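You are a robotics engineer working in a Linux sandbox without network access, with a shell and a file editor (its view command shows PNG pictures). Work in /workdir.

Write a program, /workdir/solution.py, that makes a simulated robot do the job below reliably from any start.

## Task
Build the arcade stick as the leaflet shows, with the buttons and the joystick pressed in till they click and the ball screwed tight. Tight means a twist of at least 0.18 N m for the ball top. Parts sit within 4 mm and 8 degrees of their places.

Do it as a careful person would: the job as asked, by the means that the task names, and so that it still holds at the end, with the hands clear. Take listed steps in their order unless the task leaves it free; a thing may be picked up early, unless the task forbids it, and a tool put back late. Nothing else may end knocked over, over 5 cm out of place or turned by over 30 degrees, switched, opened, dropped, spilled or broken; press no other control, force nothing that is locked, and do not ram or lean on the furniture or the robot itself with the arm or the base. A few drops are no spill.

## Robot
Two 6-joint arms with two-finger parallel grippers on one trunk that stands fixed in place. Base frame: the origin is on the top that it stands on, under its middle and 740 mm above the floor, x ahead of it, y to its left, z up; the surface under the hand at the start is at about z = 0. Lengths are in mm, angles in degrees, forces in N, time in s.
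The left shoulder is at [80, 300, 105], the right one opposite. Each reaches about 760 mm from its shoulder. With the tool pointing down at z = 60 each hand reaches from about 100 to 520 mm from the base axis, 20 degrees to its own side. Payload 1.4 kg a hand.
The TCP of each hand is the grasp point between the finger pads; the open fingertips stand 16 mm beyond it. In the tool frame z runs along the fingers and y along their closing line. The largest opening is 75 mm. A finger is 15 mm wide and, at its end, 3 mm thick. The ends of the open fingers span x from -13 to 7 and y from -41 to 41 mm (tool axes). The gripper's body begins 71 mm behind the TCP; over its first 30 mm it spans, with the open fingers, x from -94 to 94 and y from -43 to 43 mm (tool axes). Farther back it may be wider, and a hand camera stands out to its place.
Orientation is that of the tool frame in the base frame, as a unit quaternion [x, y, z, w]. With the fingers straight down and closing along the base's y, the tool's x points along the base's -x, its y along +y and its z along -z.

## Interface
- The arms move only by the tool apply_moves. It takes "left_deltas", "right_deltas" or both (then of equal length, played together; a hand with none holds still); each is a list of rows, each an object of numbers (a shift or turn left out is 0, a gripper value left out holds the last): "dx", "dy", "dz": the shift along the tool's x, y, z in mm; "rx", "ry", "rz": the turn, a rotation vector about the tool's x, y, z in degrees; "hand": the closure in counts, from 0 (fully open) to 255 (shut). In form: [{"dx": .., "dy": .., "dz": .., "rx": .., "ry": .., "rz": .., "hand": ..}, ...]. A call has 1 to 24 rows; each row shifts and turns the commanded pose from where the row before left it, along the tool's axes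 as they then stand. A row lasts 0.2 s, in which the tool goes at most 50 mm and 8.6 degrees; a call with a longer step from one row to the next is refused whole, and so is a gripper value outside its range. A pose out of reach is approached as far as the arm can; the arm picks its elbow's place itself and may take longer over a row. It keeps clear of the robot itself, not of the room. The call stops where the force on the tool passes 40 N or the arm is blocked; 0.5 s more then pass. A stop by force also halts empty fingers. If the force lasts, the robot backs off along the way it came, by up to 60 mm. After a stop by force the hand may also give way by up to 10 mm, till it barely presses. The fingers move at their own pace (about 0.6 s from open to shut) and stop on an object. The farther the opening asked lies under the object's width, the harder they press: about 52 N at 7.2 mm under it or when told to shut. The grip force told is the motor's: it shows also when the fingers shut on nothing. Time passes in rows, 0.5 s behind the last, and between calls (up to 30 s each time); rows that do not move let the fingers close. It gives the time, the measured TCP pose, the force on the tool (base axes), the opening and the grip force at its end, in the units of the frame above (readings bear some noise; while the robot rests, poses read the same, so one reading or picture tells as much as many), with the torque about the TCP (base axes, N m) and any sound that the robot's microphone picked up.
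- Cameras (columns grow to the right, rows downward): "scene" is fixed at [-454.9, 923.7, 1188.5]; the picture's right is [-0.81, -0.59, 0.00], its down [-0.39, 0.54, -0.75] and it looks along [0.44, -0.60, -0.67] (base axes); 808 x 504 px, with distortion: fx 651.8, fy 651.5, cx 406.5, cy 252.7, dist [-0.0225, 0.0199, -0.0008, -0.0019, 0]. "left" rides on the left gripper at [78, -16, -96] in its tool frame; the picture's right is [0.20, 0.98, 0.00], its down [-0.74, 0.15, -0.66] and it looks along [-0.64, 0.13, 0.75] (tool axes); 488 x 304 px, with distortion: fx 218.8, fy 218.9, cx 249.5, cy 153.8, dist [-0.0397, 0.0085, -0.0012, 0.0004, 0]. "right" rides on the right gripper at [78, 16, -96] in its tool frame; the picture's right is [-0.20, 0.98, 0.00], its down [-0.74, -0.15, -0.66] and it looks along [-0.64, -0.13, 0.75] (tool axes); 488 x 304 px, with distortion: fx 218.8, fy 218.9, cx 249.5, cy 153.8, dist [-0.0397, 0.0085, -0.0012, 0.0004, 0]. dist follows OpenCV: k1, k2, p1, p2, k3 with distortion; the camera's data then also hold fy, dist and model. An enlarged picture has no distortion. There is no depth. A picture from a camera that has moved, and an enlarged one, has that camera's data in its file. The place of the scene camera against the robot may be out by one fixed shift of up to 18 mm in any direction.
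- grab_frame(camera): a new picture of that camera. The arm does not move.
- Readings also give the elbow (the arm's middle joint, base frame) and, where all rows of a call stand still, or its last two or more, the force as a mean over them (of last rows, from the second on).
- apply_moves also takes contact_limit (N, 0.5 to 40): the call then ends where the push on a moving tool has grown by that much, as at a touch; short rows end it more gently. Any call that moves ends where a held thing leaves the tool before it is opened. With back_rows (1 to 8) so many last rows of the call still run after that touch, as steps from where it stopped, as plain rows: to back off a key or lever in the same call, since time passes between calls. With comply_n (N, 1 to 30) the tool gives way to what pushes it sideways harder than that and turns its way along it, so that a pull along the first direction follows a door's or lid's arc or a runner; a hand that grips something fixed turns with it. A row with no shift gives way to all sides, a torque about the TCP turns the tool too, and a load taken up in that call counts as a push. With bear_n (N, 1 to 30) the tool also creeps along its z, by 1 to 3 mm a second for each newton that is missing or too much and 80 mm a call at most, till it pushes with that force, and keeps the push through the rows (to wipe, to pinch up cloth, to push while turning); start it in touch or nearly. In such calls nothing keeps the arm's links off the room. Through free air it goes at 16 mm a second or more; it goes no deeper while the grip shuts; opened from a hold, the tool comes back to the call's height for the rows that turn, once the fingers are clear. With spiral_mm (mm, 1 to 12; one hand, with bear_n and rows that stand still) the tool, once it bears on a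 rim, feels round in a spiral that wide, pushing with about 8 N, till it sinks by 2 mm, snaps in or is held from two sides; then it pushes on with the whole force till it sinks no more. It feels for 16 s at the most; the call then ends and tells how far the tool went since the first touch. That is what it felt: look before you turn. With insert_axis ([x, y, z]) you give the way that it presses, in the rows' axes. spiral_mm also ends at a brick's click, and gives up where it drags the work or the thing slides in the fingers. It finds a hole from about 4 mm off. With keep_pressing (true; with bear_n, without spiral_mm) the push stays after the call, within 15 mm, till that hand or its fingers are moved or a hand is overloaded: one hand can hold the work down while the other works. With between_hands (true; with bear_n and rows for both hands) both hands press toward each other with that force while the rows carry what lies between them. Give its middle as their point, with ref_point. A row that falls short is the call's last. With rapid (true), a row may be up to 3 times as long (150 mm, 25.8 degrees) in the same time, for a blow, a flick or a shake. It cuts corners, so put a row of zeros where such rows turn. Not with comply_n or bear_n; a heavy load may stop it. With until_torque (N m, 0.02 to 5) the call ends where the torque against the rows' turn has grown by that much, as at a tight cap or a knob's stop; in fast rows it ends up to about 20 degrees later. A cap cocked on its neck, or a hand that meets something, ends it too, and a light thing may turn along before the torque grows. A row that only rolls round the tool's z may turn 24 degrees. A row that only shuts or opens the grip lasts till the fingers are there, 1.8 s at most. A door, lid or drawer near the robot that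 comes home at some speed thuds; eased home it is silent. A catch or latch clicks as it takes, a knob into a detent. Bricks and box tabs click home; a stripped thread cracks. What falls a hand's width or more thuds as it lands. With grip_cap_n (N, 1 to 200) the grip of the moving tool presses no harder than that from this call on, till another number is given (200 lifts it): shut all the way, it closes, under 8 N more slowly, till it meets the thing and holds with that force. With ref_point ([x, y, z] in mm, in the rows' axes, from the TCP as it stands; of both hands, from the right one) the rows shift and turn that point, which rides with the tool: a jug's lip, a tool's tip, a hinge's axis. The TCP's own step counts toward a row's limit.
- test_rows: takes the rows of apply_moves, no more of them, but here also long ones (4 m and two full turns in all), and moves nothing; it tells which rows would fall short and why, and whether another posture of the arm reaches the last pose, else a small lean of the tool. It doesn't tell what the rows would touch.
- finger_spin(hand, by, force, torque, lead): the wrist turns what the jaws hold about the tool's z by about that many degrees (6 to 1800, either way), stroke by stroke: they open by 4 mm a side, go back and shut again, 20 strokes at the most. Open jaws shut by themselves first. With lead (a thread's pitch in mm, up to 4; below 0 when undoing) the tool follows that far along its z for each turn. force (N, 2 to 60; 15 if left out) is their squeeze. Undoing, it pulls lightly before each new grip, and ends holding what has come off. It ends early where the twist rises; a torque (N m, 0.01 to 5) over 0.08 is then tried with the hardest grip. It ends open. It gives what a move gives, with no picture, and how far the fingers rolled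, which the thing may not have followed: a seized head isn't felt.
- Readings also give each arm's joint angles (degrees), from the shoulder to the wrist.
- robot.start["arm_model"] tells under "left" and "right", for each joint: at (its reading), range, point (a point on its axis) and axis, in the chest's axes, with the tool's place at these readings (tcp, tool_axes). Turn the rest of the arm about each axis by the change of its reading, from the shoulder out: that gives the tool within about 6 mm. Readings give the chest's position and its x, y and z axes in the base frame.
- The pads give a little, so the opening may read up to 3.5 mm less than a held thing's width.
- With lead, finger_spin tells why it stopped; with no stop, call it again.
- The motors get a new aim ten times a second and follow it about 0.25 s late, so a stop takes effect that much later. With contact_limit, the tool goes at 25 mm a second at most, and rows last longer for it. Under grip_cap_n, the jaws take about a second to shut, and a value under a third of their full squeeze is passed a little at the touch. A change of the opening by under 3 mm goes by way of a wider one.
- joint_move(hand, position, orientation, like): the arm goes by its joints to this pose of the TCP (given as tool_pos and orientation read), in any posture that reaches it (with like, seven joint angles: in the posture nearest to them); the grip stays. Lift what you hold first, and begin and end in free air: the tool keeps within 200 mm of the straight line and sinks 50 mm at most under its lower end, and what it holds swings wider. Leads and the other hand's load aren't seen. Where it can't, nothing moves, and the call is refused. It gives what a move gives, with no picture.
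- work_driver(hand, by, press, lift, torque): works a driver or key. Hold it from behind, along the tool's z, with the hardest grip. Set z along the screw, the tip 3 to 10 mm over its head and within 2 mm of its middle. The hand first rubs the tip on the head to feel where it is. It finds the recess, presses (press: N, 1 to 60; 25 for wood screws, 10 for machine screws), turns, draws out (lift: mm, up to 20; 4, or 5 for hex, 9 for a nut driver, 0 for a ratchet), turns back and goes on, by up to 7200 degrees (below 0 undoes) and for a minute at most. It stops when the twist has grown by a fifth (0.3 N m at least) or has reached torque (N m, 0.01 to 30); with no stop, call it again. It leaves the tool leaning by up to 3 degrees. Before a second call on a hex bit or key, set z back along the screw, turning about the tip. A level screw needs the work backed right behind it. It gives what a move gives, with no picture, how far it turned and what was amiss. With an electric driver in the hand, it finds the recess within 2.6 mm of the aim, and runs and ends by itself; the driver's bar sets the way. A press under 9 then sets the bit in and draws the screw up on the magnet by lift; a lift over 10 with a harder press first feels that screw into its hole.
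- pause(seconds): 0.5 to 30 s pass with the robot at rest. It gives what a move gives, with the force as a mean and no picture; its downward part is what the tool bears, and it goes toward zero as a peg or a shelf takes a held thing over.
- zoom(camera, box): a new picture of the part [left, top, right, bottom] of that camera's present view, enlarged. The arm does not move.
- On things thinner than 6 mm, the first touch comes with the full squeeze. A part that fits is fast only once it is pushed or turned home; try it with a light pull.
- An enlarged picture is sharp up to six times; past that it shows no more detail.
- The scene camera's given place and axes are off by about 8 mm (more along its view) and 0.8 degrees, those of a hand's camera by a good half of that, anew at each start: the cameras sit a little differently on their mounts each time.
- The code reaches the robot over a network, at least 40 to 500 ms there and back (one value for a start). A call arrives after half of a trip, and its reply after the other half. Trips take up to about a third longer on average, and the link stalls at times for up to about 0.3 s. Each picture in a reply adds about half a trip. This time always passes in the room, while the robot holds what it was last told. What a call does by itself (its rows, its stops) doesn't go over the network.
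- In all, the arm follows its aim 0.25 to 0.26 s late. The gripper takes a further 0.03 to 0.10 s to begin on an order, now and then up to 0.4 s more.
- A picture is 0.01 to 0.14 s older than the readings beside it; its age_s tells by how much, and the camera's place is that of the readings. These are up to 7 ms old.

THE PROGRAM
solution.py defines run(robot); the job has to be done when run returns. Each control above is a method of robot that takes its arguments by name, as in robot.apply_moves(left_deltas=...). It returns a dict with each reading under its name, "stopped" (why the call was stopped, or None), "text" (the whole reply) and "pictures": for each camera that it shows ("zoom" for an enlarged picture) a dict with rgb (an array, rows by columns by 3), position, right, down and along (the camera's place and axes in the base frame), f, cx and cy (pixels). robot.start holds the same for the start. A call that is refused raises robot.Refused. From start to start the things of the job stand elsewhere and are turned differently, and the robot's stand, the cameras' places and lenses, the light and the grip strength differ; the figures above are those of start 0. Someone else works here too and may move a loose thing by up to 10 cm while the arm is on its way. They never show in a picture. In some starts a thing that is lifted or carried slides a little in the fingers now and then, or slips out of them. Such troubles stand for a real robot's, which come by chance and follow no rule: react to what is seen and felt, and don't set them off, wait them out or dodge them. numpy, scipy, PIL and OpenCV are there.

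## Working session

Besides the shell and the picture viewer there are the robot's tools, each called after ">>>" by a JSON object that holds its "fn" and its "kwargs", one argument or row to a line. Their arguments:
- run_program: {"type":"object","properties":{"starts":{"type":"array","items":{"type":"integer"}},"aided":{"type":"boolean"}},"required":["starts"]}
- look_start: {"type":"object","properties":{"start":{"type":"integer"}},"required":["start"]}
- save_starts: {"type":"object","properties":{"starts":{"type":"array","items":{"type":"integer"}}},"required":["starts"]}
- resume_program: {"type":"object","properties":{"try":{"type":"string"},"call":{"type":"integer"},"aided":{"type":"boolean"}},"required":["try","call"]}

Start 0 reads:
time_s: 0.0
left_tool_pos: [397.2, 294.4, 117.5]
left_orientation: [-0.003, 1.0, -0.006, -0.002]
left_force: [-0.6, 0.4, -1.0]
left_torque: [0.02, -0.02, -0.02]
left_opening: 75.0
left_grasp_force: 0.0
left_joint angles: [0.5, 24.6, 0.0, 76.3, 79.2, 89.3, 0.8]
left_elbow: [190.0, 298.9, 344.9]
right_tool_pos: [397.5, -294.0, 124.6]
right_orientation: [0.001, 1.0, 0.006, -0.006]
right_force: [0.3, 0.1, 0.4]
right_torque: [0.01, 0.01, 0.0]
right_opening: 75.0
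right_grasp_force: 0.0
right_joint angles: [0.6, 25.4, 0.0, 73.7, 81.6, 89.3, 0.7]
right_elbow: [192.9, -299.1, 343.9]
chest position: [0.0, -0.0, 105.0]
chest axes: [[1.0, 0.0, 0.0], [0.0, 1.0, 0.0], [0.0, 0.0, 1.0]]
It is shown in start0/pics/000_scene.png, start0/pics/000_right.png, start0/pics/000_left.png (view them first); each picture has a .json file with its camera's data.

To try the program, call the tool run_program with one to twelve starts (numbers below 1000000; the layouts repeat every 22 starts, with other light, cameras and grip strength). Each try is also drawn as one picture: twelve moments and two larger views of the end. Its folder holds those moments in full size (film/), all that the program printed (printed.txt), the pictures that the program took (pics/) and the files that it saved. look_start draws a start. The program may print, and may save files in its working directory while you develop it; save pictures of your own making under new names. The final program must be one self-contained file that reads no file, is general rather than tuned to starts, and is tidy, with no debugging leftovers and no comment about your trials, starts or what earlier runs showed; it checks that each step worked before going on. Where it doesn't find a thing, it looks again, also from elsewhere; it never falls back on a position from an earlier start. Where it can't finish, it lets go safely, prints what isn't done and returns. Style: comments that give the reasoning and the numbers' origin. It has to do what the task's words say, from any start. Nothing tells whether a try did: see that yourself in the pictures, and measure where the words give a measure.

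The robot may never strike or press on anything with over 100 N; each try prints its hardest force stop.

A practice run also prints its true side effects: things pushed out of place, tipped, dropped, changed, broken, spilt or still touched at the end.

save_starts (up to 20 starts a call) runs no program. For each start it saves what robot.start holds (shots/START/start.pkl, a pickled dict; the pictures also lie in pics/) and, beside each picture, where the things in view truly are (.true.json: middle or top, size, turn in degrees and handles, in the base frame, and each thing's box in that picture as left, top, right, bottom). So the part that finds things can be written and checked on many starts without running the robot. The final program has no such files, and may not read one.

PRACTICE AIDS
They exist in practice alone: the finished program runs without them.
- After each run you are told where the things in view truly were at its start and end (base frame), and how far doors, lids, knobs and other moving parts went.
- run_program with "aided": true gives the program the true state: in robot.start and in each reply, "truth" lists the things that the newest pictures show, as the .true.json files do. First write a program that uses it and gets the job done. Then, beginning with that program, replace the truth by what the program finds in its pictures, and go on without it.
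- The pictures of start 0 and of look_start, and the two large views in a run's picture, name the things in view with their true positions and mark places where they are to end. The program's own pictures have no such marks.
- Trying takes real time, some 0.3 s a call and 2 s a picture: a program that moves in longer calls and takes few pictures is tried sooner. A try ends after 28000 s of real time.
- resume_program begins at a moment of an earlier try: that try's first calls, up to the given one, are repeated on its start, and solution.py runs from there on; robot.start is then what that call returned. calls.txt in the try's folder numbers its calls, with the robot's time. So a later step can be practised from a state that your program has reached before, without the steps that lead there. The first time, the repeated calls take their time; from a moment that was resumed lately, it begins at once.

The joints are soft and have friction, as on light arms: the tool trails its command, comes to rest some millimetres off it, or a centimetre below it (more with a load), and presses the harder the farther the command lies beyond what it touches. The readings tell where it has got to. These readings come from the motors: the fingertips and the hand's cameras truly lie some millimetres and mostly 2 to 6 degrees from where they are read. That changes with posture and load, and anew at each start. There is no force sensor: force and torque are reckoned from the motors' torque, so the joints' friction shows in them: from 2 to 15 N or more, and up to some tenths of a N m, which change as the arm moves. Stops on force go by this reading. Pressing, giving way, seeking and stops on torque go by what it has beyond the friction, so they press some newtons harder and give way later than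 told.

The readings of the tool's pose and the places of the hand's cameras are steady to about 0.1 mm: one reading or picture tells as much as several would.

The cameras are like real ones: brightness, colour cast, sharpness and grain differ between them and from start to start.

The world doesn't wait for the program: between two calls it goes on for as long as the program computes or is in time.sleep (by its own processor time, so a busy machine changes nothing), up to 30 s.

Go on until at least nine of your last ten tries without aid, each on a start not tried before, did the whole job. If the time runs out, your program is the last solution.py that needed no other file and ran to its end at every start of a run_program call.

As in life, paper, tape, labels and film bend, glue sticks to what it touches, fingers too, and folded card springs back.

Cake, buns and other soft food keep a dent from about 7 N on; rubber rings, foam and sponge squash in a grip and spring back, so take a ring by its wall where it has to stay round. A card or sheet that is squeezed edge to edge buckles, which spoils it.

```bash
cd /workdir; ls -laR . | head -50; cat start0/pics/*.json; nproc; free -g; python3 -V
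```

```text
.:
total 16
drwxr-xr-x  4 agent agent 4096 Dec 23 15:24 .
drwxr-xr-x 22 root  root  4096 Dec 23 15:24 ..
drwxr-xr-x  2 agent agent 4096 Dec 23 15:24 pics
drwxr-xr-x  3 agent agent 4096 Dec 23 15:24 start0

./pics:
total 8
drwxr-xr-x 2 agent agent 4096 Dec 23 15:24 .
drwxr-xr-x 4 agent agent 4096 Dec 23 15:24 ..

./start0:
total 12
drwxr-xr-x 3 agent agent 4096 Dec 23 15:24 .
drwxr-xr-x 4 agent agent 4096 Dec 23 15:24 ..
drwxr-xr-x 2 agent agent 4096 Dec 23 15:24 pics

./start0/pics:
total 992
drwxr-xr-x 2 agent agent   4096 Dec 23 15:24 .
drwxr-xr-x 3 agent agent   4096 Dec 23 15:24 ..
-rw-r--r-- 1 agent agent    275 Jan  1  1970 000_left.json
-rw-r--r-- 1 agent agent 205965 Jan  1  1970 000_left.png
-rw-r--r-- 1 agent agent    276 Jan  1  1970 000_right.json
-rw-r--r-- 1 agent agent 218945 Jan  1  1970 000_right.png
-rw-r--r-- 1 agent agent    276 Jan  1  1970 000_scene.json
-rw-r--r-- 1 agent agent 562577 Jan  1  1970 000_scene.png
{"position": [319.9, 279.1, 215.3], "right": [-0.2088, 0.9779, -0.0127], "down": [0.7392, 0.1662, 0.6527], "along": [0.6404, 0.1268, -0.7576], "f": 218.8, "cx": 249.5, "cy": 153.8, "fy": 218.9, "dist": [-0.0397, 0.0085, -0.0012, 0.0004, 0], "model": "radial", "age_s": 0.021}{"position": [320.2, -278.8, 221.6], "right": [0.2053, 0.9787, 0.0093], "down": [0.7458, -0.1626, 0.6461], "along": [0.6339, -0.1256, -0.7632], "f": 218.8, "cx": 249.5, "cy": 153.8, "fy": 218.9, "dist": [-0.0397, 0.0085, -0.0012, 0.0004, 0], "model": "radial", "age_s": 0.034}{"position": [-454.9, 923.7, 1188.5], "right": [-0.8076, -0.5897, 0.0], "down": [-0.3927, 0.5378, -0.746], "along": [0.4399, -0.6025, -0.666], "f": 651.8, "cx": 406.5, "cy": 252.7, "fy": 651.5, "dist": [-0.0225, 0.0199, -0.0008, -0.0019, 0], "model": "radial", "age_s": 0.095}2
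               total        used        free      shared  buff/cache   available
Mem:               3           0           3           0           0           3
Swap:              0           0           0
Python 3.13.15
```

View /workdir/start0/pics/000_scene.png

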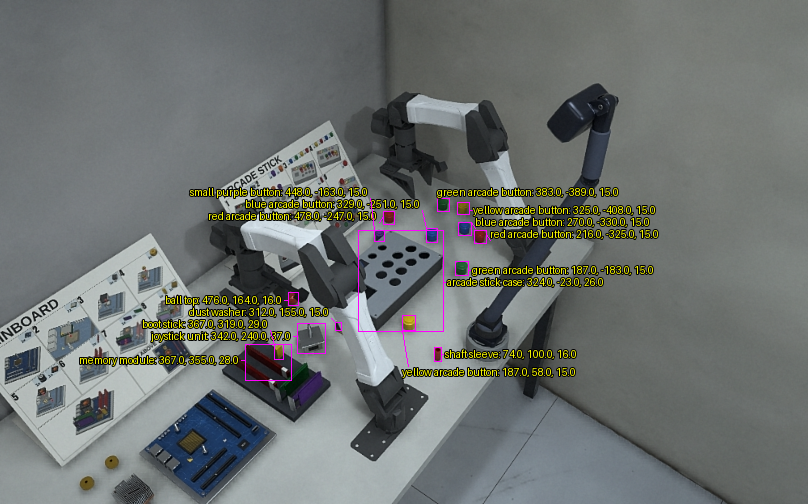

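View /workdir/start0/pics/000_right.png

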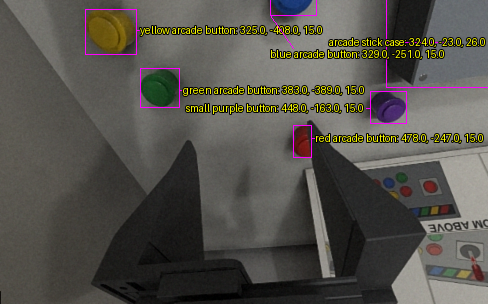

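View /workdir/start0/pics/000_left.png

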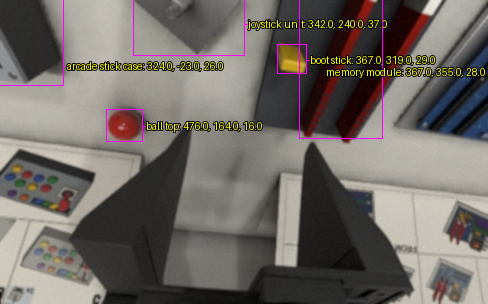

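>>> {"fn": "save_starts", "kwargs": {
  "starts": [0,1,2,3,4,5,6,7,8,9,10,11,12,13,14,15,16,17,18,19]
}}

```text
shots/0: start.pkl, pics/000_scene.true.json, pics/000_right.true.json, pics/000_left.true.json
shots/1: start.pkl, pics/000_scene.true.json, pics/000_right.true.json, pics/000_left.true.json
shots/2: start.pkl, pics/000_scene.true.json, pics/000_right.true.json, pics/000_left.true.json
shots/3: start.pkl, pics/000_scene.true.json, pics/000_right.true.json, pics/000_left.true.json
shots/4: start.pkl, pics/000_scene.true.json, pics/000_right.true.json, pics/000_left.true.json
shots/5: start.pkl, pics/000_scene.true.json, pics/000_right.true.json, pics/000_left.true.json
shots/6: start.pkl, pics/000_scene.true.json, pics/000_right.true.json, pics/000_left.true.json
shots/7: start.pkl, pics/000_scene.true.json, pics/000_right.true.json, pics/000_left.true.json
shots/8: start.pkl, pics/000_scene.true.json, pics/000_right.true.json, pics/000_left.true.json
shots/9: start.pkl, pics/000_scene.true.json, pics/000_right.true.json, pics/000_left.true.json
shots/10: start.pkl, pics/000_scene.true.json, pics/000_right.true.json, pics/000_left.true.json
shots/11: start.pkl, pics/000_scene.true.json, pics/000_right.true.json, pics/000_left.true.json
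shots/12: start.pkl, pics/000_scene.true.json, pics/000_right.true.json, pics/000_left.true.json
shots/13: start.pkl, pics/000_scene.true.json, pics/000_right.true.json, pics/000_left.true.json
shots/14: start.pkl, pics/000_scene.true.json, pics/000_right.true.json, pics/000_left.true.json
shots/15: start.pkl, pics/000_scene.true.json, pics/000_right.true.json, pics/000_left.true.json
shots/16: start.pkl, pics/000_scene.true.json, pics/000_right.true.json, pics/000_left.true.json
shots/17: start.pkl, pics/000_scene.true.json, pics/000_right.true.json, pics/000_left.true.json
shots/18: start.pkl, pics/000_scene.true.json, pics/000_right.true.json, pics/000_left.true.json
shots/19: start.pkl, pics/000_scene.true.json, pics/000_right.true.json, pics/000_left.true.json
```

>>> {"fn": "look_start", "kwargs": {
  "start": 1
}}

```text
time_s: 0.0
left_tool_pos: [397.0, 294.5, 117.5]
left_orientation: [-0.001, 1.0, -0.005, -0.003]
left_force: [0.2, -0.4, -0.4]
left_torque: [0.02, 0.0, 0.01]
left_opening: 75.0
left_grasp_force: 0.1
left_joint angles: [0.6, 24.7, 0.0, 76.2, 79.4, 89.4, 0.7]
left_elbow: [190.1, 299.0, 344.9]
right_tool_pos: [398.4, -294.4, 124.8]
right_orientation: [0.002, 1.0, 0.006, -0.004]
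right_force: [0.4, -0.6, -0.7]
right_torque: [-0.01, 0.01, 0.01]
right_opening: 75.0
right_grasp_force: 0.0
right_joint angles: [0.5, 25.4, 0.0, 73.5, 81.6, 89.3, 0.7]
right_elbow: [193.1, -298.9, 343.9]
chest position: [-0.1, -0.1, 105.0]
chest axes: [[1.0, 0.0, 0.0], [0.0, 1.0, 0.0], [0.0, 0.0, 1.0]]
pictures: runs/002_start1/pics/000_scene.png, runs/002_start1/pics/000_right.png, runs/002_start1/pics/000_left.png
```

```bash
cd /workdir; cat shots/0/pics/000_scene.true.json; echo; python3 -c "
import pickle
d=pickle.load(open('shots/0/start.pkl','rb'))
for k,v in d.items():
    if k=='pictures':
        for c,p in v.items(): print(c,{a:(b if a!='rgb' else b.shape) for a,b in p.items()})
    else: print(k,repr(v))
"; ls shots/0/pics; pip list 2>/dev/null
```

```text
{"time_s": 0.0, "things": [{"name": "arcade stick case", "centre": [324.0, -23.0, 26.0], "size": [280.0, 176.0, 52.0], "yaw": -91.0, "tilt": 0, "foot_top_z": [0.0, 52.0], "box": [358, 230, 443, 331]}, {"name": "dust washer", "centre": [312.0, 155.0, 15.0], "size": [40.0, 40.0, 2.0], "yaw": -88.0, "tilt": 0, "foot_top_z": [14.0, 16.0], "box": [335, 322, 341, 330]}, {"name": "shaft sleeve", "centre": [74.0, 100.0, 16.0], "size": [16.0, 16.0, 31.0], "yaw": -1.0, "tilt": 0, "foot_top_z": [0.0, 31.0], "box": [434, 347, 441, 361]}, {"name": "joystick unit", "centre": [342.0, 240.0, 37.0], "size": [54.0, 54.0, 73.0], "yaw": 146.0, "tilt": 0, "foot_top_z": [0.0, 73.0], "box": [297, 323, 325, 353]}, {"name": "ball top", "centre": [476.0, 164.0, 16.0], "size": [35.0, 35.0, 32.0], "yaw": -176.0, "tilt": 0, "foot_top_z": [0.0, 32.0], "box": [288, 292, 298, 305]}, {"name": "red arcade button", "centre": [216.0, -325.0, 15.0], "size": [34.0, 34.0, 30.0], "yaw": 105.0, "tilt": 0, "foot_top_z": [0.0, 30.0], "box": [474,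 230, 486, 243]}, {"name": "yellow arcade button", "centre": [325.0, -408.0, 15.0], "size": [34.0, 34.0, 30.0], "yaw": -10.0, "tilt": 0, "foot_top_z": [0.0, 30.0], "box": [457, 202, 469, 214]}, {"name": "green arcade button", "centre": [187.0, -183.0, 15.0], "size": [34.0, 34.0, 30.0], "yaw": 138.0, "tilt": 0, "foot_top_z": [0.0, 30.0], "box": [455, 261, 468, 275]}, {"name": "blue arcade button", "centre": [329.0, -251.0, 15.0], "size": [34.0, 34.0, 30.0], "yaw": -27.0, "tilt": 0, "foot_top_z": [0.0, 30.0], "box": [426, 228, 437, 242]}, {"name": "green arcade button", "centre": [383.0, -389.0, 15.0], "size": [34.0, 34.0, 30.0], "yaw": 73.0, "tilt": 0, "foot_top_z": [0.0, 30.0], "box": [437, 198, 449, 211]}, {"name": "blue arcade button", "centre": [270.0, -330.0, 15.0], "size": [34.0, 34.0, 30.0], "yaw": 99.0, "tilt": 0, "foot_top_z": [0.0, 30.0], "box": [458, 222, 471, 235]}, {"name": "red arcade button", "centre": [478.0, -247.0, 15.0], "size": [34.0, 34.0, 30.0], "yaw": 75.0, "tilt": 0, "foot_top_z": [0.0, 30.0], "box": [383, 211, 394, 224]}, {"name": "yellow arcade button", "centre": [187.0, 58.0, 15.0], "size": [34.0, 34.0, 30.0], "yaw": 104.0, "tilt": 0, "foot_top_z": [0.0, 30.0], "box": [402, 315, 415, 330]}, {"name": "small purple button", "centre": [448.0, -163.0, 15.0], "size": [28.0, 28.0, 30.0], "yaw": 109.0, "tilt": 0, "foot_top_z": [0.0, 30.0], "box": [374, 230, 384, 241]}, {"name": "boot stick", "centre": [367.0, 319.0, 29.0], "size": [18.0, 8.0, 47.0], "yaw": -90.0, "tilt": 0, "foot_top_z": [5.0, 52.0], "box": [274, 344, 283, 359]}, {"name": "memory module", "centre": [367.0, 355.0, 28.0], "size": [7.0, 133.0, 36.0], "yaw": -90.0, "tilt": 0, "foot_top_z": [10.0, 46.0], "box": [245, 344, 291, 380]}]}
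stopped None
text 'time_s: 0.0\nleft_tool_pos: [397.2, 294.4, 117.5]\nleft_orientation: [-0.003, 1.0, -0.006, -0.002]\nleft_force: [-0.6, 0.4, -1.0]\nleft_torque: [0.02, -0.02, -0.02]\nleft_opening: 75.0\nleft_grasp_force: 0.0\nleft_joint angles: [0.5, 24.6, 0.0, 76.3, 79.2, 89.3, 0.8]\nleft_elbow: [190.0, 298.9, 344.9]\nright_tool_pos: [397.5, -294.0, 124.6]\nright_orientation: [0.001, 1.0, 0.006, -0.006]\nright_force: [0.3, 0.1, 0.4]\nright_torque: [0.01, 0.01, 0.0]\nright_opening: 75.0\nright_grasp_force: 0.0\nright_joint angles: [0.6, 25.4, 0.0, 73.7, 81.6, 89.3, 0.7]\nright_elbow: [192.9, -299.1, 343.9]\nchest position: [0.0, -0.0, 105.0]\nchest axes: [[1.0, 0.0, 0.0], [0.0, 1.0, 0.0], [0.0, 0.0, 1.0]]'
time_s 0.0
left_tool_pos [397.2, 294.4, 117.5]
left_orientation [-0.003, 1.0, -0.006, -0.002]
left_force [-0.6, 0.4, -1.0]
left_torque [0.02, -0.02, -0.02]
left_opening 75.0
left_grasp_force 0.0
left_joint angles [0.5, 24.6, 0.0, 76.3, 79.2, 89.3, 0.8]
left_elbow [190.0, 298.9, 344.9]
right_tool_pos [397.5, -294.0, 124.6]
right_orientation [0.001, 1.0, 0.006, -0.006]
right_force [0.3, 0.1, 0.4]
right_torque [0.01, 0.01, 0.0]
right_opening 75.0
right_grasp_force 0.0
right_joint angles [0.6, 25.4, 0.0, 73.7, 81.6, 89.3, 0.7]
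right_elbow [192.9, -299.1, 343.9]
chest position [0.0, -0.0, 105.0]
chest axes [[1.0, 0.0, 0.0], [0.0, 1.0, 0.0], [0.0, 0.0, 1.0]]
scene {'position': array([-454.9,  923.7, 1188.5]), 'right': array([-0.8076, -0.5897,  0.    ]), 'down': array([-0.3927,  0.5378, -0.746 ]), 'along': array([ 0.4399, -0.6025, -0.666 ]), 'f': 651.8, 'cx': 406.5, 'cy': 252.7, 'fy': 651.5, 'dist': array([-0.0225,  0.0199, -0.0008, -0.0019,  0.    ]), 'model': 'radial', 'age_s': 0.095, 'rgb': (504, 808, 3)}
right {'position': array([ 320.2, -278.8,  221.6]), 'right': array([0.2053, 0.9787, 0.0093]), 'down': array([ 0.7458, -0.1626,  0.6461]), 'along': array([ 0.6339, -0.1256, -0.7632]), 'f': 218.8, 'cx': 249.5, 'cy': 153.8, 'fy': 218.9, 'dist': array([-0.0397,  0.0085, -0.0012,  0.0004,  0.    ]), 'model': 'radial', 'age_s': 0.034, 'rgb': (304, 488, 3)}
left {'position': array([319.9, 279.1, 215.3]), 'right': array([-0.2088,  0.9779, -0.0127]), 'down': array([0.7392, 0.1662, 0.6527]), 'along': array([ 0.6404,  0.1268, -0.7576]), 'f': 218.8, 'cx': 249.5, 'cy': 153.8, 'fy': 218.9, 'dist': array([-0.0397,  0.0085, -0.0012,  0.0004,  0.    ]), 'model': 'radial', 'age_s': 0.021, 'rgb': (304, 488, 3)}
arm_model {'left': {'at': [0.49, 24.61, 0.0, 76.34, 79.21, 89.25, 0.82], 'range': [[-148.0, 173.0], [-88.0, 118.0], [0.0, 0.0], [2.0, 175.0], [-88.0, 88.0], [2.0, 178.0], [-118.0, 118.0]], 'point': [[60.0, 300.0, -40.9], [80.0, 299.8, 0.0], [80.0, 299.8, 0.0], [189.9, 298.9, 240.1], [441.8, 296.7, 252.4], [481.1, 296.4, 178.3], [441.5, 296.3, 143.1]], 'axis': [[0.0, 0.0, -1.0], [0.0085, 1.0, 0.0], [0.0, 0.0, 0.0], [0.0085, 1.0, 0.0], [0.0085, 1.0, 0.0], [1.0, -0.0085, -0.0028], [0.0029, 0.013, 0.9999]], 'slides': [False, False, False, False, False, False, False], 'tcp': [397.2, 294.3, 12.3], 'tool_axes':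 [[-1.0, -0.0059, 0.0029], [-0.0059, 0.9999, -0.013], [-0.0029, -0.013, -0.9999]]}, 'right': {'at': [0.55, 25.35, 0.0, 73.69, 81.65, 89.3, 0.68], 'range': [[-148.0, 173.0], [-88.0, 118.0], [0.0, 0.0], [2.0, 175.0], [-88.0, 88.0], [2.0, 178.0], [-118.0, 118.0]], 'point': [[60.0, -300.0, -40.9], [80.0, -299.8, 0.0], [80.0, -299.8, 0.0], [193.0, -298.7, 238.6], [444.4, -296.3, 259.4], [483.0, -295.9, 184.9], [443.1, -295.9, 150.1]], 'axis': [[0.0, 0.0, 1.0], [-0.0096, 1.0, 0.0], [0.0, 0.0, 0.0], [-0.0096, 1.0, 0.0], [-0.0096, 1.0, 0.0], [-0.9999, -0.0096, 0.012], [-0.0121, 0.0121, -0.9999]], 'slides': [False, False, False, False, False, False, False], 'tcp': [397.5, -294.2, 19.6], 'tool_axes': [[-0.9999, 0.0022, 0.0121], [0.0024, 0.9999, 0.0121], [-0.0121, 0.0121, -0.9999]]}}
000_left.json
000_left.png
000_left.true.json
000_right.json
000_right.png
000_right.true.json
000_scene.json
000_scene.png
000_scene.true.json
```

View /workdir/runs/002_start1/pics/000_scene.png

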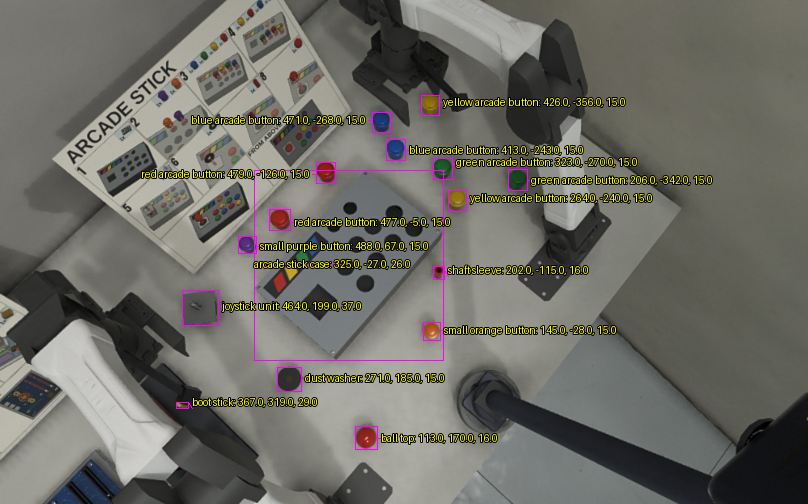

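```bash
cd /workdir; mkdir -p tmp; cat > tmp/m.py <<'E'
import pickle,numpy as np,json
from PIL import Image
for g in range(5):
    W=Image.new('RGB',(808*2,504*2))
    for i in range(4):
        s=g*4+i
        d=pickle.load(open(f'shots/{s}/start.pkl','rb'))
        W.paste(Image.fromarray(d['pictures']['scene']['rgb']),((i%2)*808,(i//2)*504))
        p=d['pictures']['scene']
        print(s,p['position'],p['along'],p['f'],p['rgb'].shape,d['pictures']['left']['f'],d['pictures']['left']['rgb'].shape,d['left_tool_pos'],d['right_tool_pos'],d['chest position'])
    W.save(f'tmp/scenes{g}.png')
E
python3 tmp/m.py; python3 -c "import cv2,scipy,numpy;print(cv2.__version__,scipy.__version__,numpy.__version__)"; python3 -c "import matplotlib" ; python3 -c "import torch"; python3 -c "import mujoco"; which gcc g++
```

```text
0 [-454.9  923.7 1188.5] [ 0.4399 -0.6025 -0.666 ] 651.8 (504, 808, 3) 218.8 (304, 488, 3) [397.2, 294.4, 117.5] [397.5, -294.0, 124.6] [0.0, -0.0, 105.0]
1 [  58.9  122.4 1004.9] [ 0.1898 -0.2184 -0.9572] 589.2 (504, 808, 3) 218.8 (304, 488, 3) [397.0, 294.5, 117.5] [398.4, -294.4, 124.8] [-0.1, -0.1, 105.0]
2 [ 63.8 100.  996. ] [ 0.229  -0.1693 -0.9586] 631.0 (504, 808, 3) 218.8 (304, 488, 3) [397.7, 294.8, 116.6] [397.7, -294.2, 125.2] [-0.0, -0.1, 104.9]
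3 [ -77.7  204.5 1370.5] [ 0.2498 -0.1534 -0.9561] 651.8 (504, 808, 3) 218.8 (304, 488, 3) [397.2, 293.9, 117.7] [397.0, -293.8, 124.9] [-0.0, -0.0, 104.9]
4 [-79.1 373.6 955.6] [ 0.2802 -0.4413 -0.8525] 651.8 (504, 808, 3) 218.8 (304, 488, 3) [397.6, 294.2, 116.8] [398.3, -294.8, 124.8] [0.0, -0.1, 105.0]
5 [-90.2  50.1 972.1] [ 0.3619 -0.0581 -0.9304] 557.5 (504, 808, 3) 218.8 (304, 488, 3) [397.5, 293.6, 117.4] [397.5, -294.0, 125.3] [0.0, 0.1, 104.9]
6 [ -88.     5.4 1424.2] [ 0.2997 -0.1625 -0.9401] 651.8 (504, 808, 3) 218.8 (304, 488, 3) [397.7, 294.3, 124.0] [397.5, -294.2, 125.9] [0.0, 0.1, 105.0]
7 [-282.6  665.4  376.9] [ 0.5725 -0.7842 -0.2393] 651.8 (504, 808, 3) 218.8 (304, 488, 3) [398.0, 294.0, 116.9] [398.2, -294.3, 124.5] [-0.2, -0.0, 105.0]
8 [-377.8  555.6  377.4] [ 0.6478 -0.7261 -0.2306] 582.8 (504, 808, 3) 218.8 (304, 488, 3) [396.9, 294.3, 124.4] [158.5, -538.2, 124.8] [0.1, -0.0, 105.0]
9 [   4.9 -424.3 1064. ] [ 0.3325  0.073  -0.9403] 400.2 (504, 808, 3) 218.8 (304, 488, 3) [398.6, 294.5, 110.1] [158.6, -538.4, 124.8] [-0.1, -0.0, 105.0]
10 [  60.1  135.6 1020.4] [ 0.1778 -0.157  -0.9715] 582.8 (504, 808, 3) 218.8 (304, 488, 3) [397.3, 294.5, 117.9] [397.7, -294.9, 125.0] [0.1, 0.0, 105.1]
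11 [-374.2  510.7  569.3] [ 0.7157 -0.5527 -0.427 ] 651.8 (504, 808, 3) 218.8 (304, 488, 3) [397.5, 294.4, 117.6] [158.0, -538.1, 125.0] [-0.2, -0.0, 105.0]
12 [  -9.7 1132.6  507.1] [ 0.2432 -0.9152 -0.3212] 651.8 (504, 808, 3) 218.8 (304, 488, 3) [397.1, 293.8, 117.6] [397.3, -294.5, 125.1] [0.1, -0.2, 105.0]
13 [ -84.5  -12.9 1033.7] [ 0.3453 -0.1384 -0.9282] 617.4 (504, 808, 3) 218.8 (304, 488, 3) [397.3, 293.9, 116.7] [398.3, -294.3, 124.5] [0.0, -0.1, 104.9]
14 [-574.7  731.3  603. ] [ 0.682  -0.6252 -0.3795] 651.8 (504, 808, 3) 218.8 (304, 488, 3) [397.8, 293.3, 111.7] [399.0, -294.2, 123.8] [0.0, 0.0, 105.0]
15 [  86.2   84.7 1047.2] [ 0.1269 -0.1258 -0.9839] 527.5 (504, 808, 3) 218.8 (304, 488, 3) [396.7, 293.9, 117.4] [398.3, -294.9, 125.4] [0.1, -0.0, 105.0]
16 [ -83.5 1063.6  444.1] [ 0.3429 -0.8997 -0.27  ] 651.8 (504, 808, 3) 218.8 (304, 488, 3) [396.8, 294.0, 116.8] [398.4, -294.5, 124.8] [0.0, 0.0, 105.1]
17 [  54.8 -259.8 1087.8] [ 0.1778 -0.0073 -0.984 ] 540.8 (504, 808, 3) 218.8 (304, 488, 3) [397.1, 294.3, 123.0] [395.4, -294.9, 128.0] [-0.0, 0.0, 105.0]
18 [ -81.2 -459.2 1514.3] [ 0.2421  0.0984 -0.9652] 651.8 (504, 808, 3) 218.8 (304, 488, 3) [397.7, 295.2, 117.5] [85.3, -639.3, 123.7] [0.0, -0.0, 105.0]
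19 [-472.2 1375.5  713. ] [ 0.4299 -0.8374 -0.3375] 651.8 (504, 808, 3) 218.8 (304, 488, 3) [397.0, 294.1, 117.5] [398.4, -294.0, 125.0] [0.1, -0.0, 105.0]
4.12.0 1.16.1 2.3.5Traceback (most recent call last):
  File "<string>", line 1, in <module>
    import matplotlib
ModuleNotFoundError: No module named 'matplotlib'
Traceback (most recent call last):
  File "<string>", line 1, in <module>
    import torch
ModuleNotFoundError: No module named 'torch'
which: no gcc in (/usr/local/sbin:/usr/local/bin:/usr/sbin:/usr/bin:/sbin:/bin)
which: no g++ in (/usr/local/sbin:/usr/local/bin:/usr/sbin:/usr/bin:/sbin:/bin)
```

View /workdir/tmp/scenes0.png

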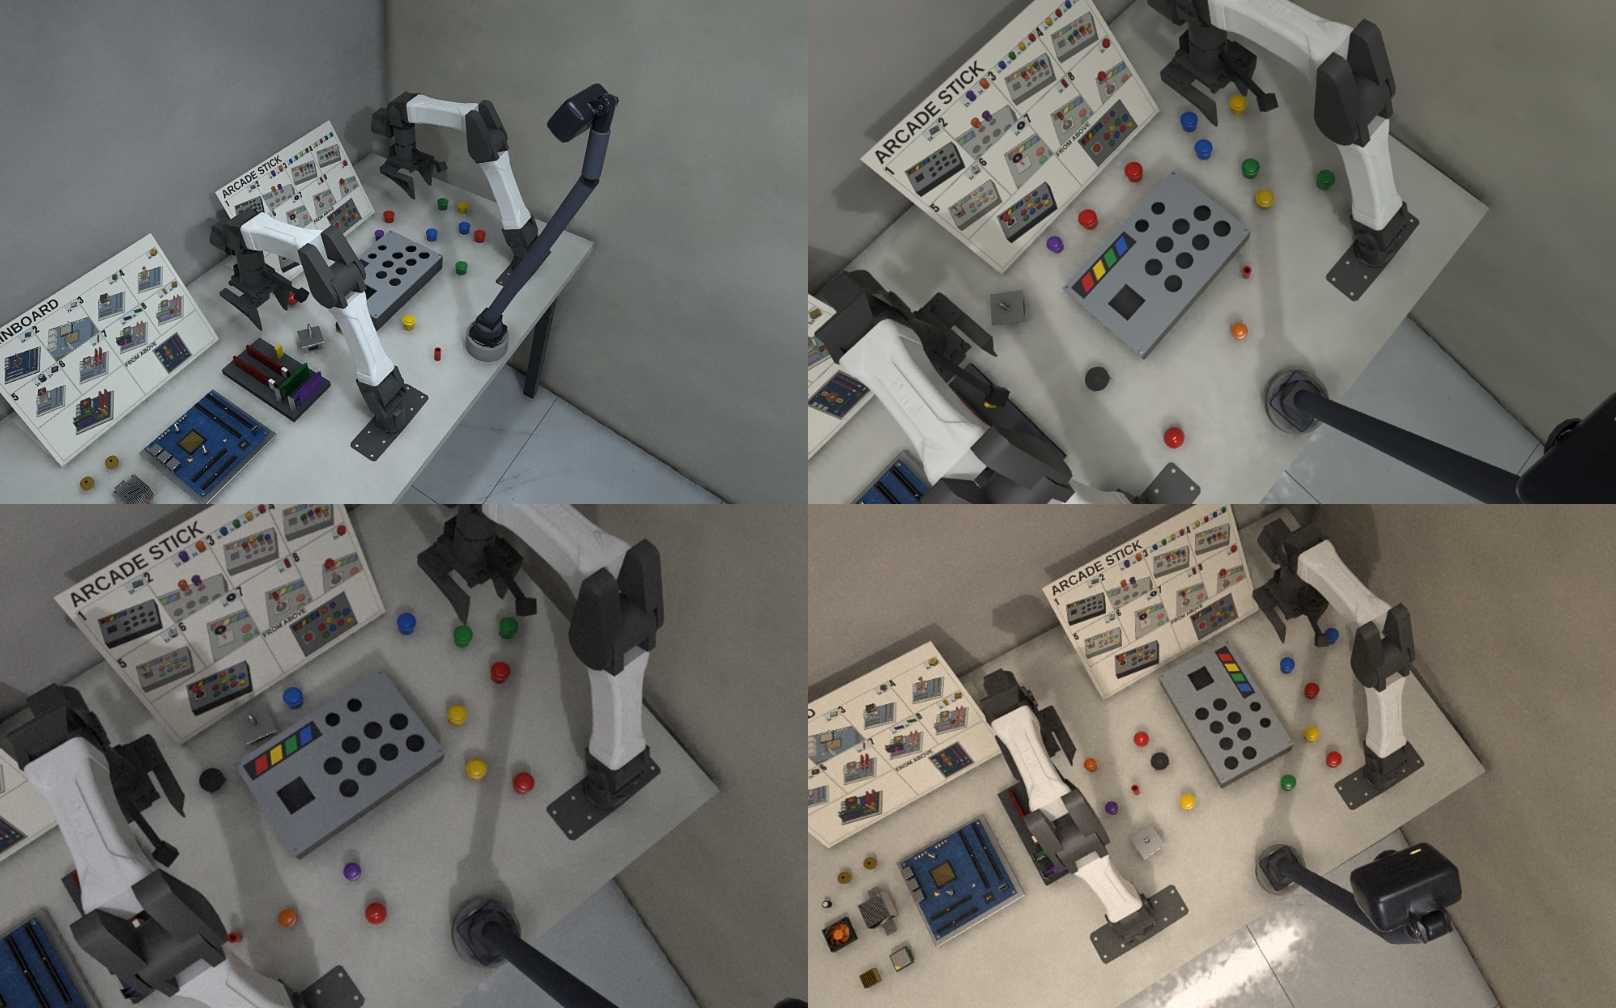

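View /workdir/tmp/scenes1.png

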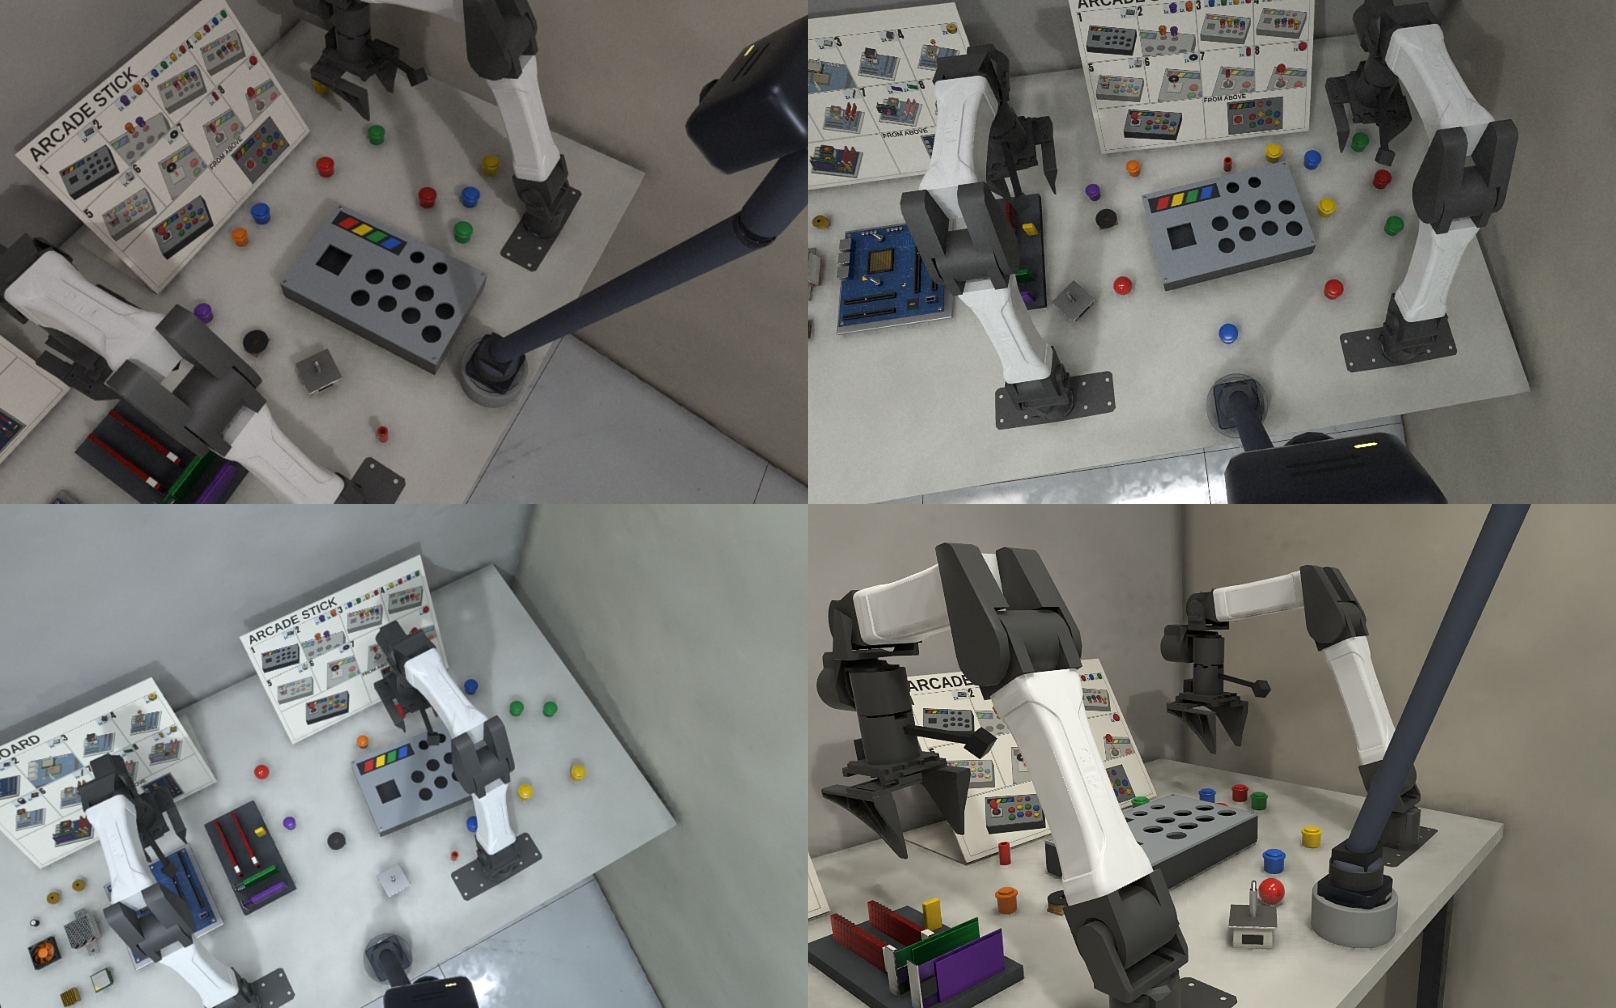

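View /workdir/tmp/scenes2.png

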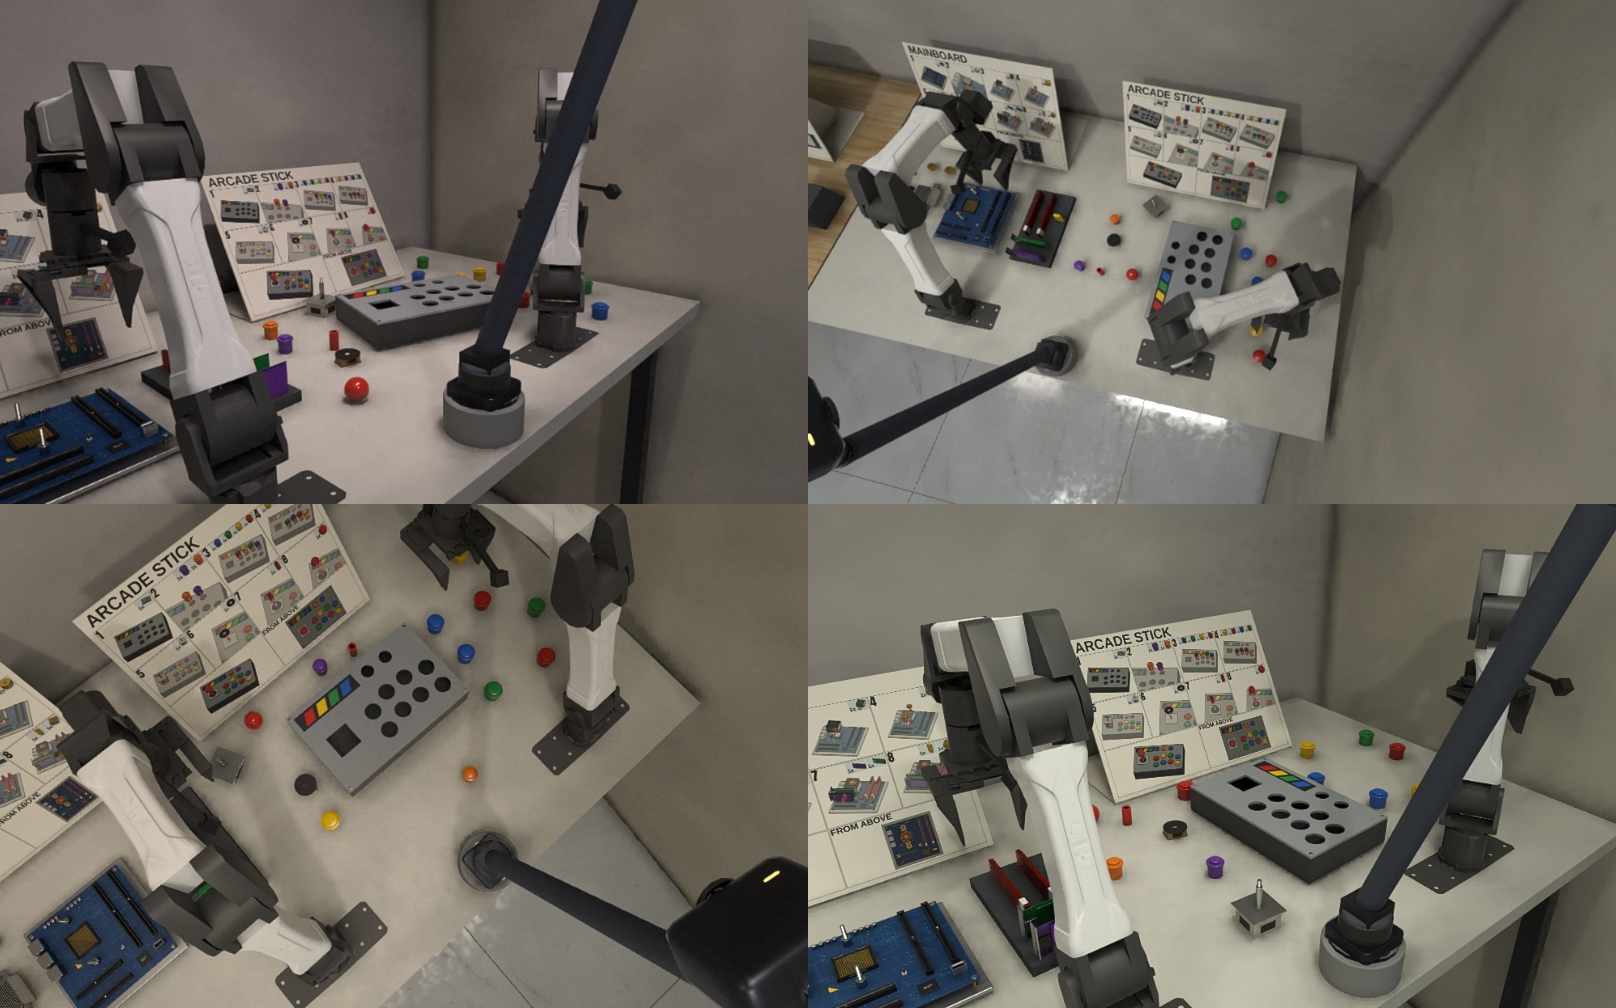

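View /workdir/tmp/scenes3.png

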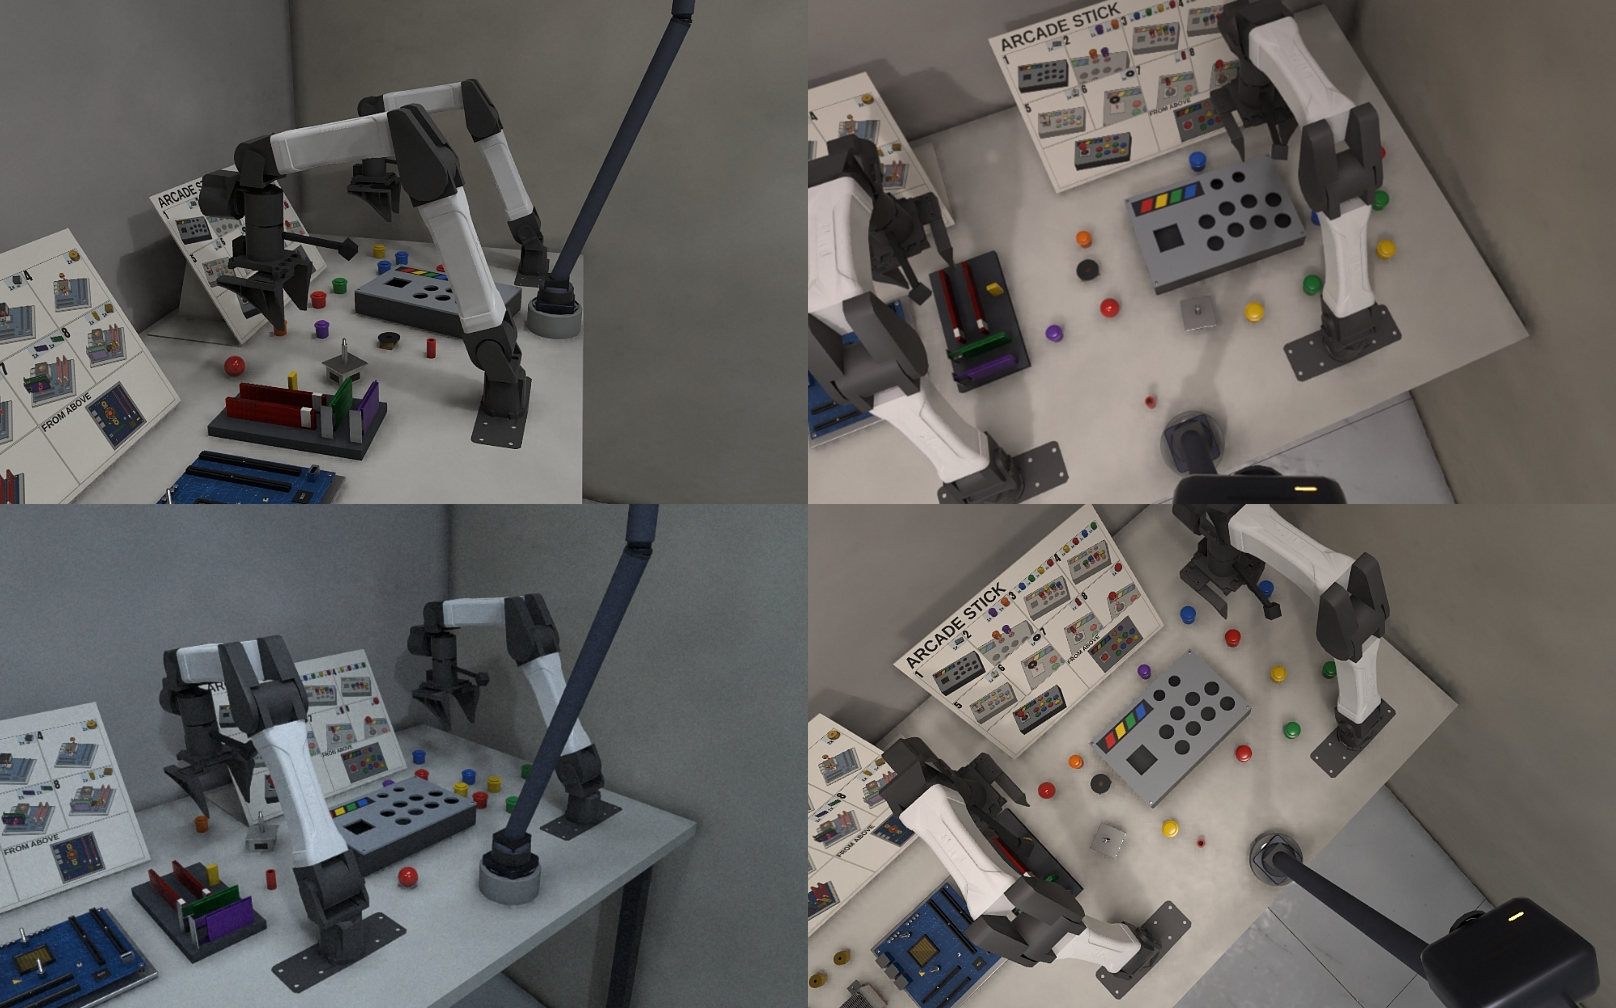

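View /workdir/tmp/scenes4.png

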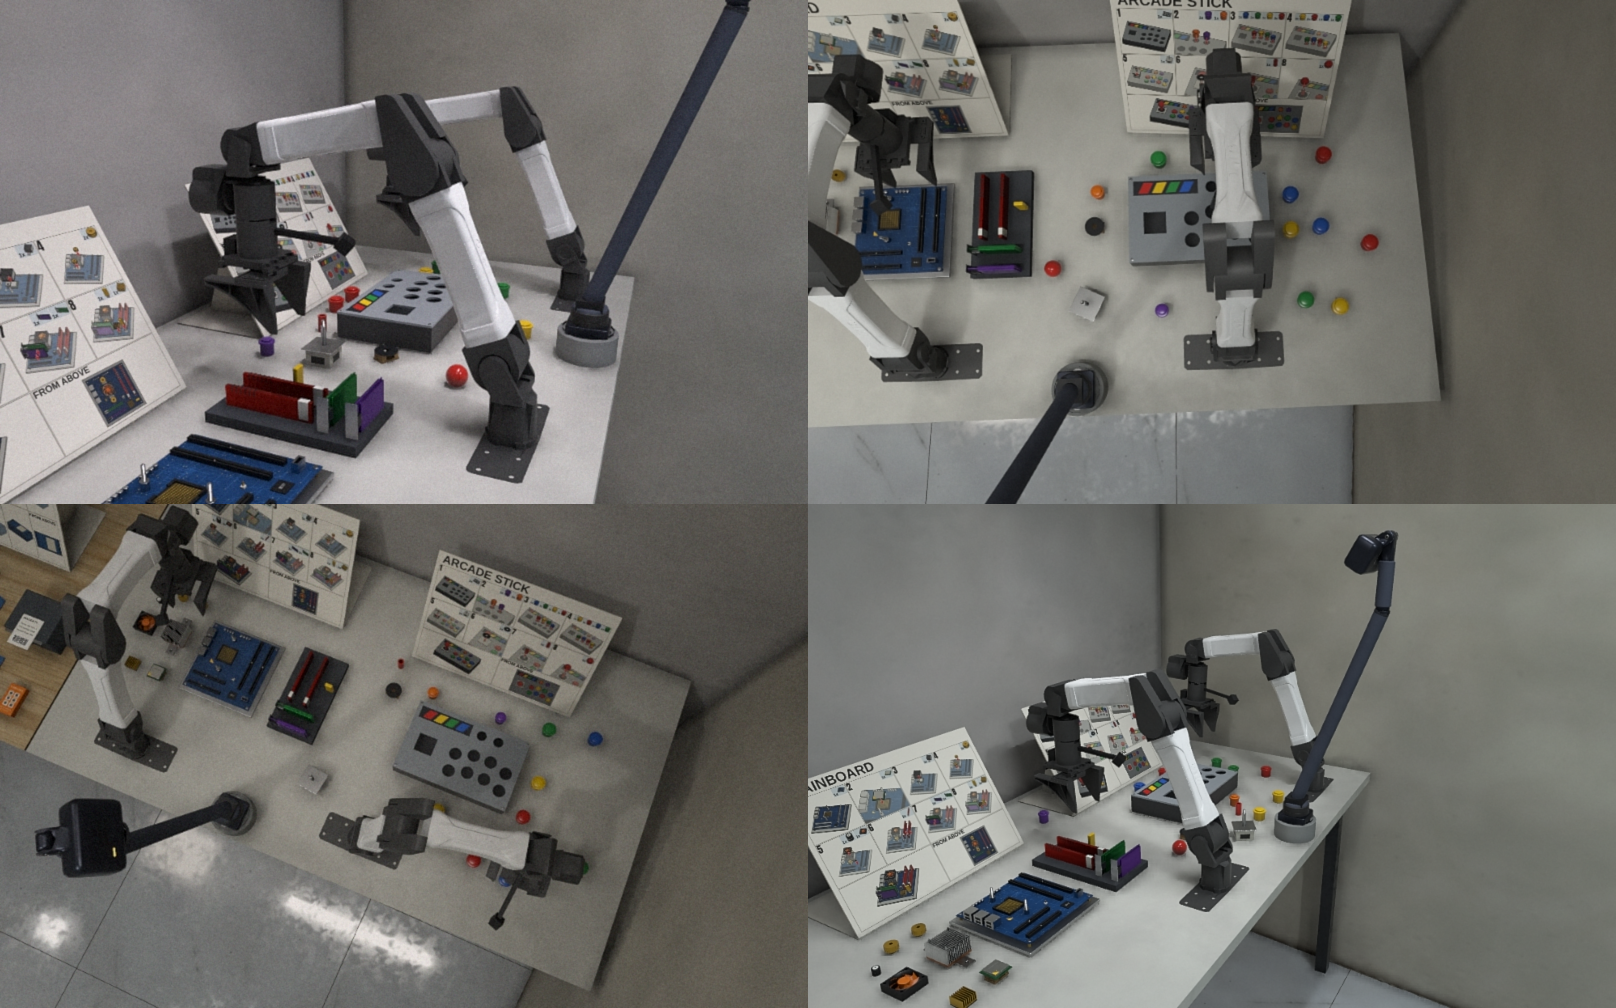

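>>> {"fn": "save_starts", "kwargs": {
  "starts": [20,21]
}}

```text
shots/20: start.pkl, pics/000_scene.true.json, pics/000_right.true.json, pics/000_left.true.json
shots/21: start.pkl, pics/000_scene.true.json, pics/000_right.true.json, pics/000_left.true.json
```

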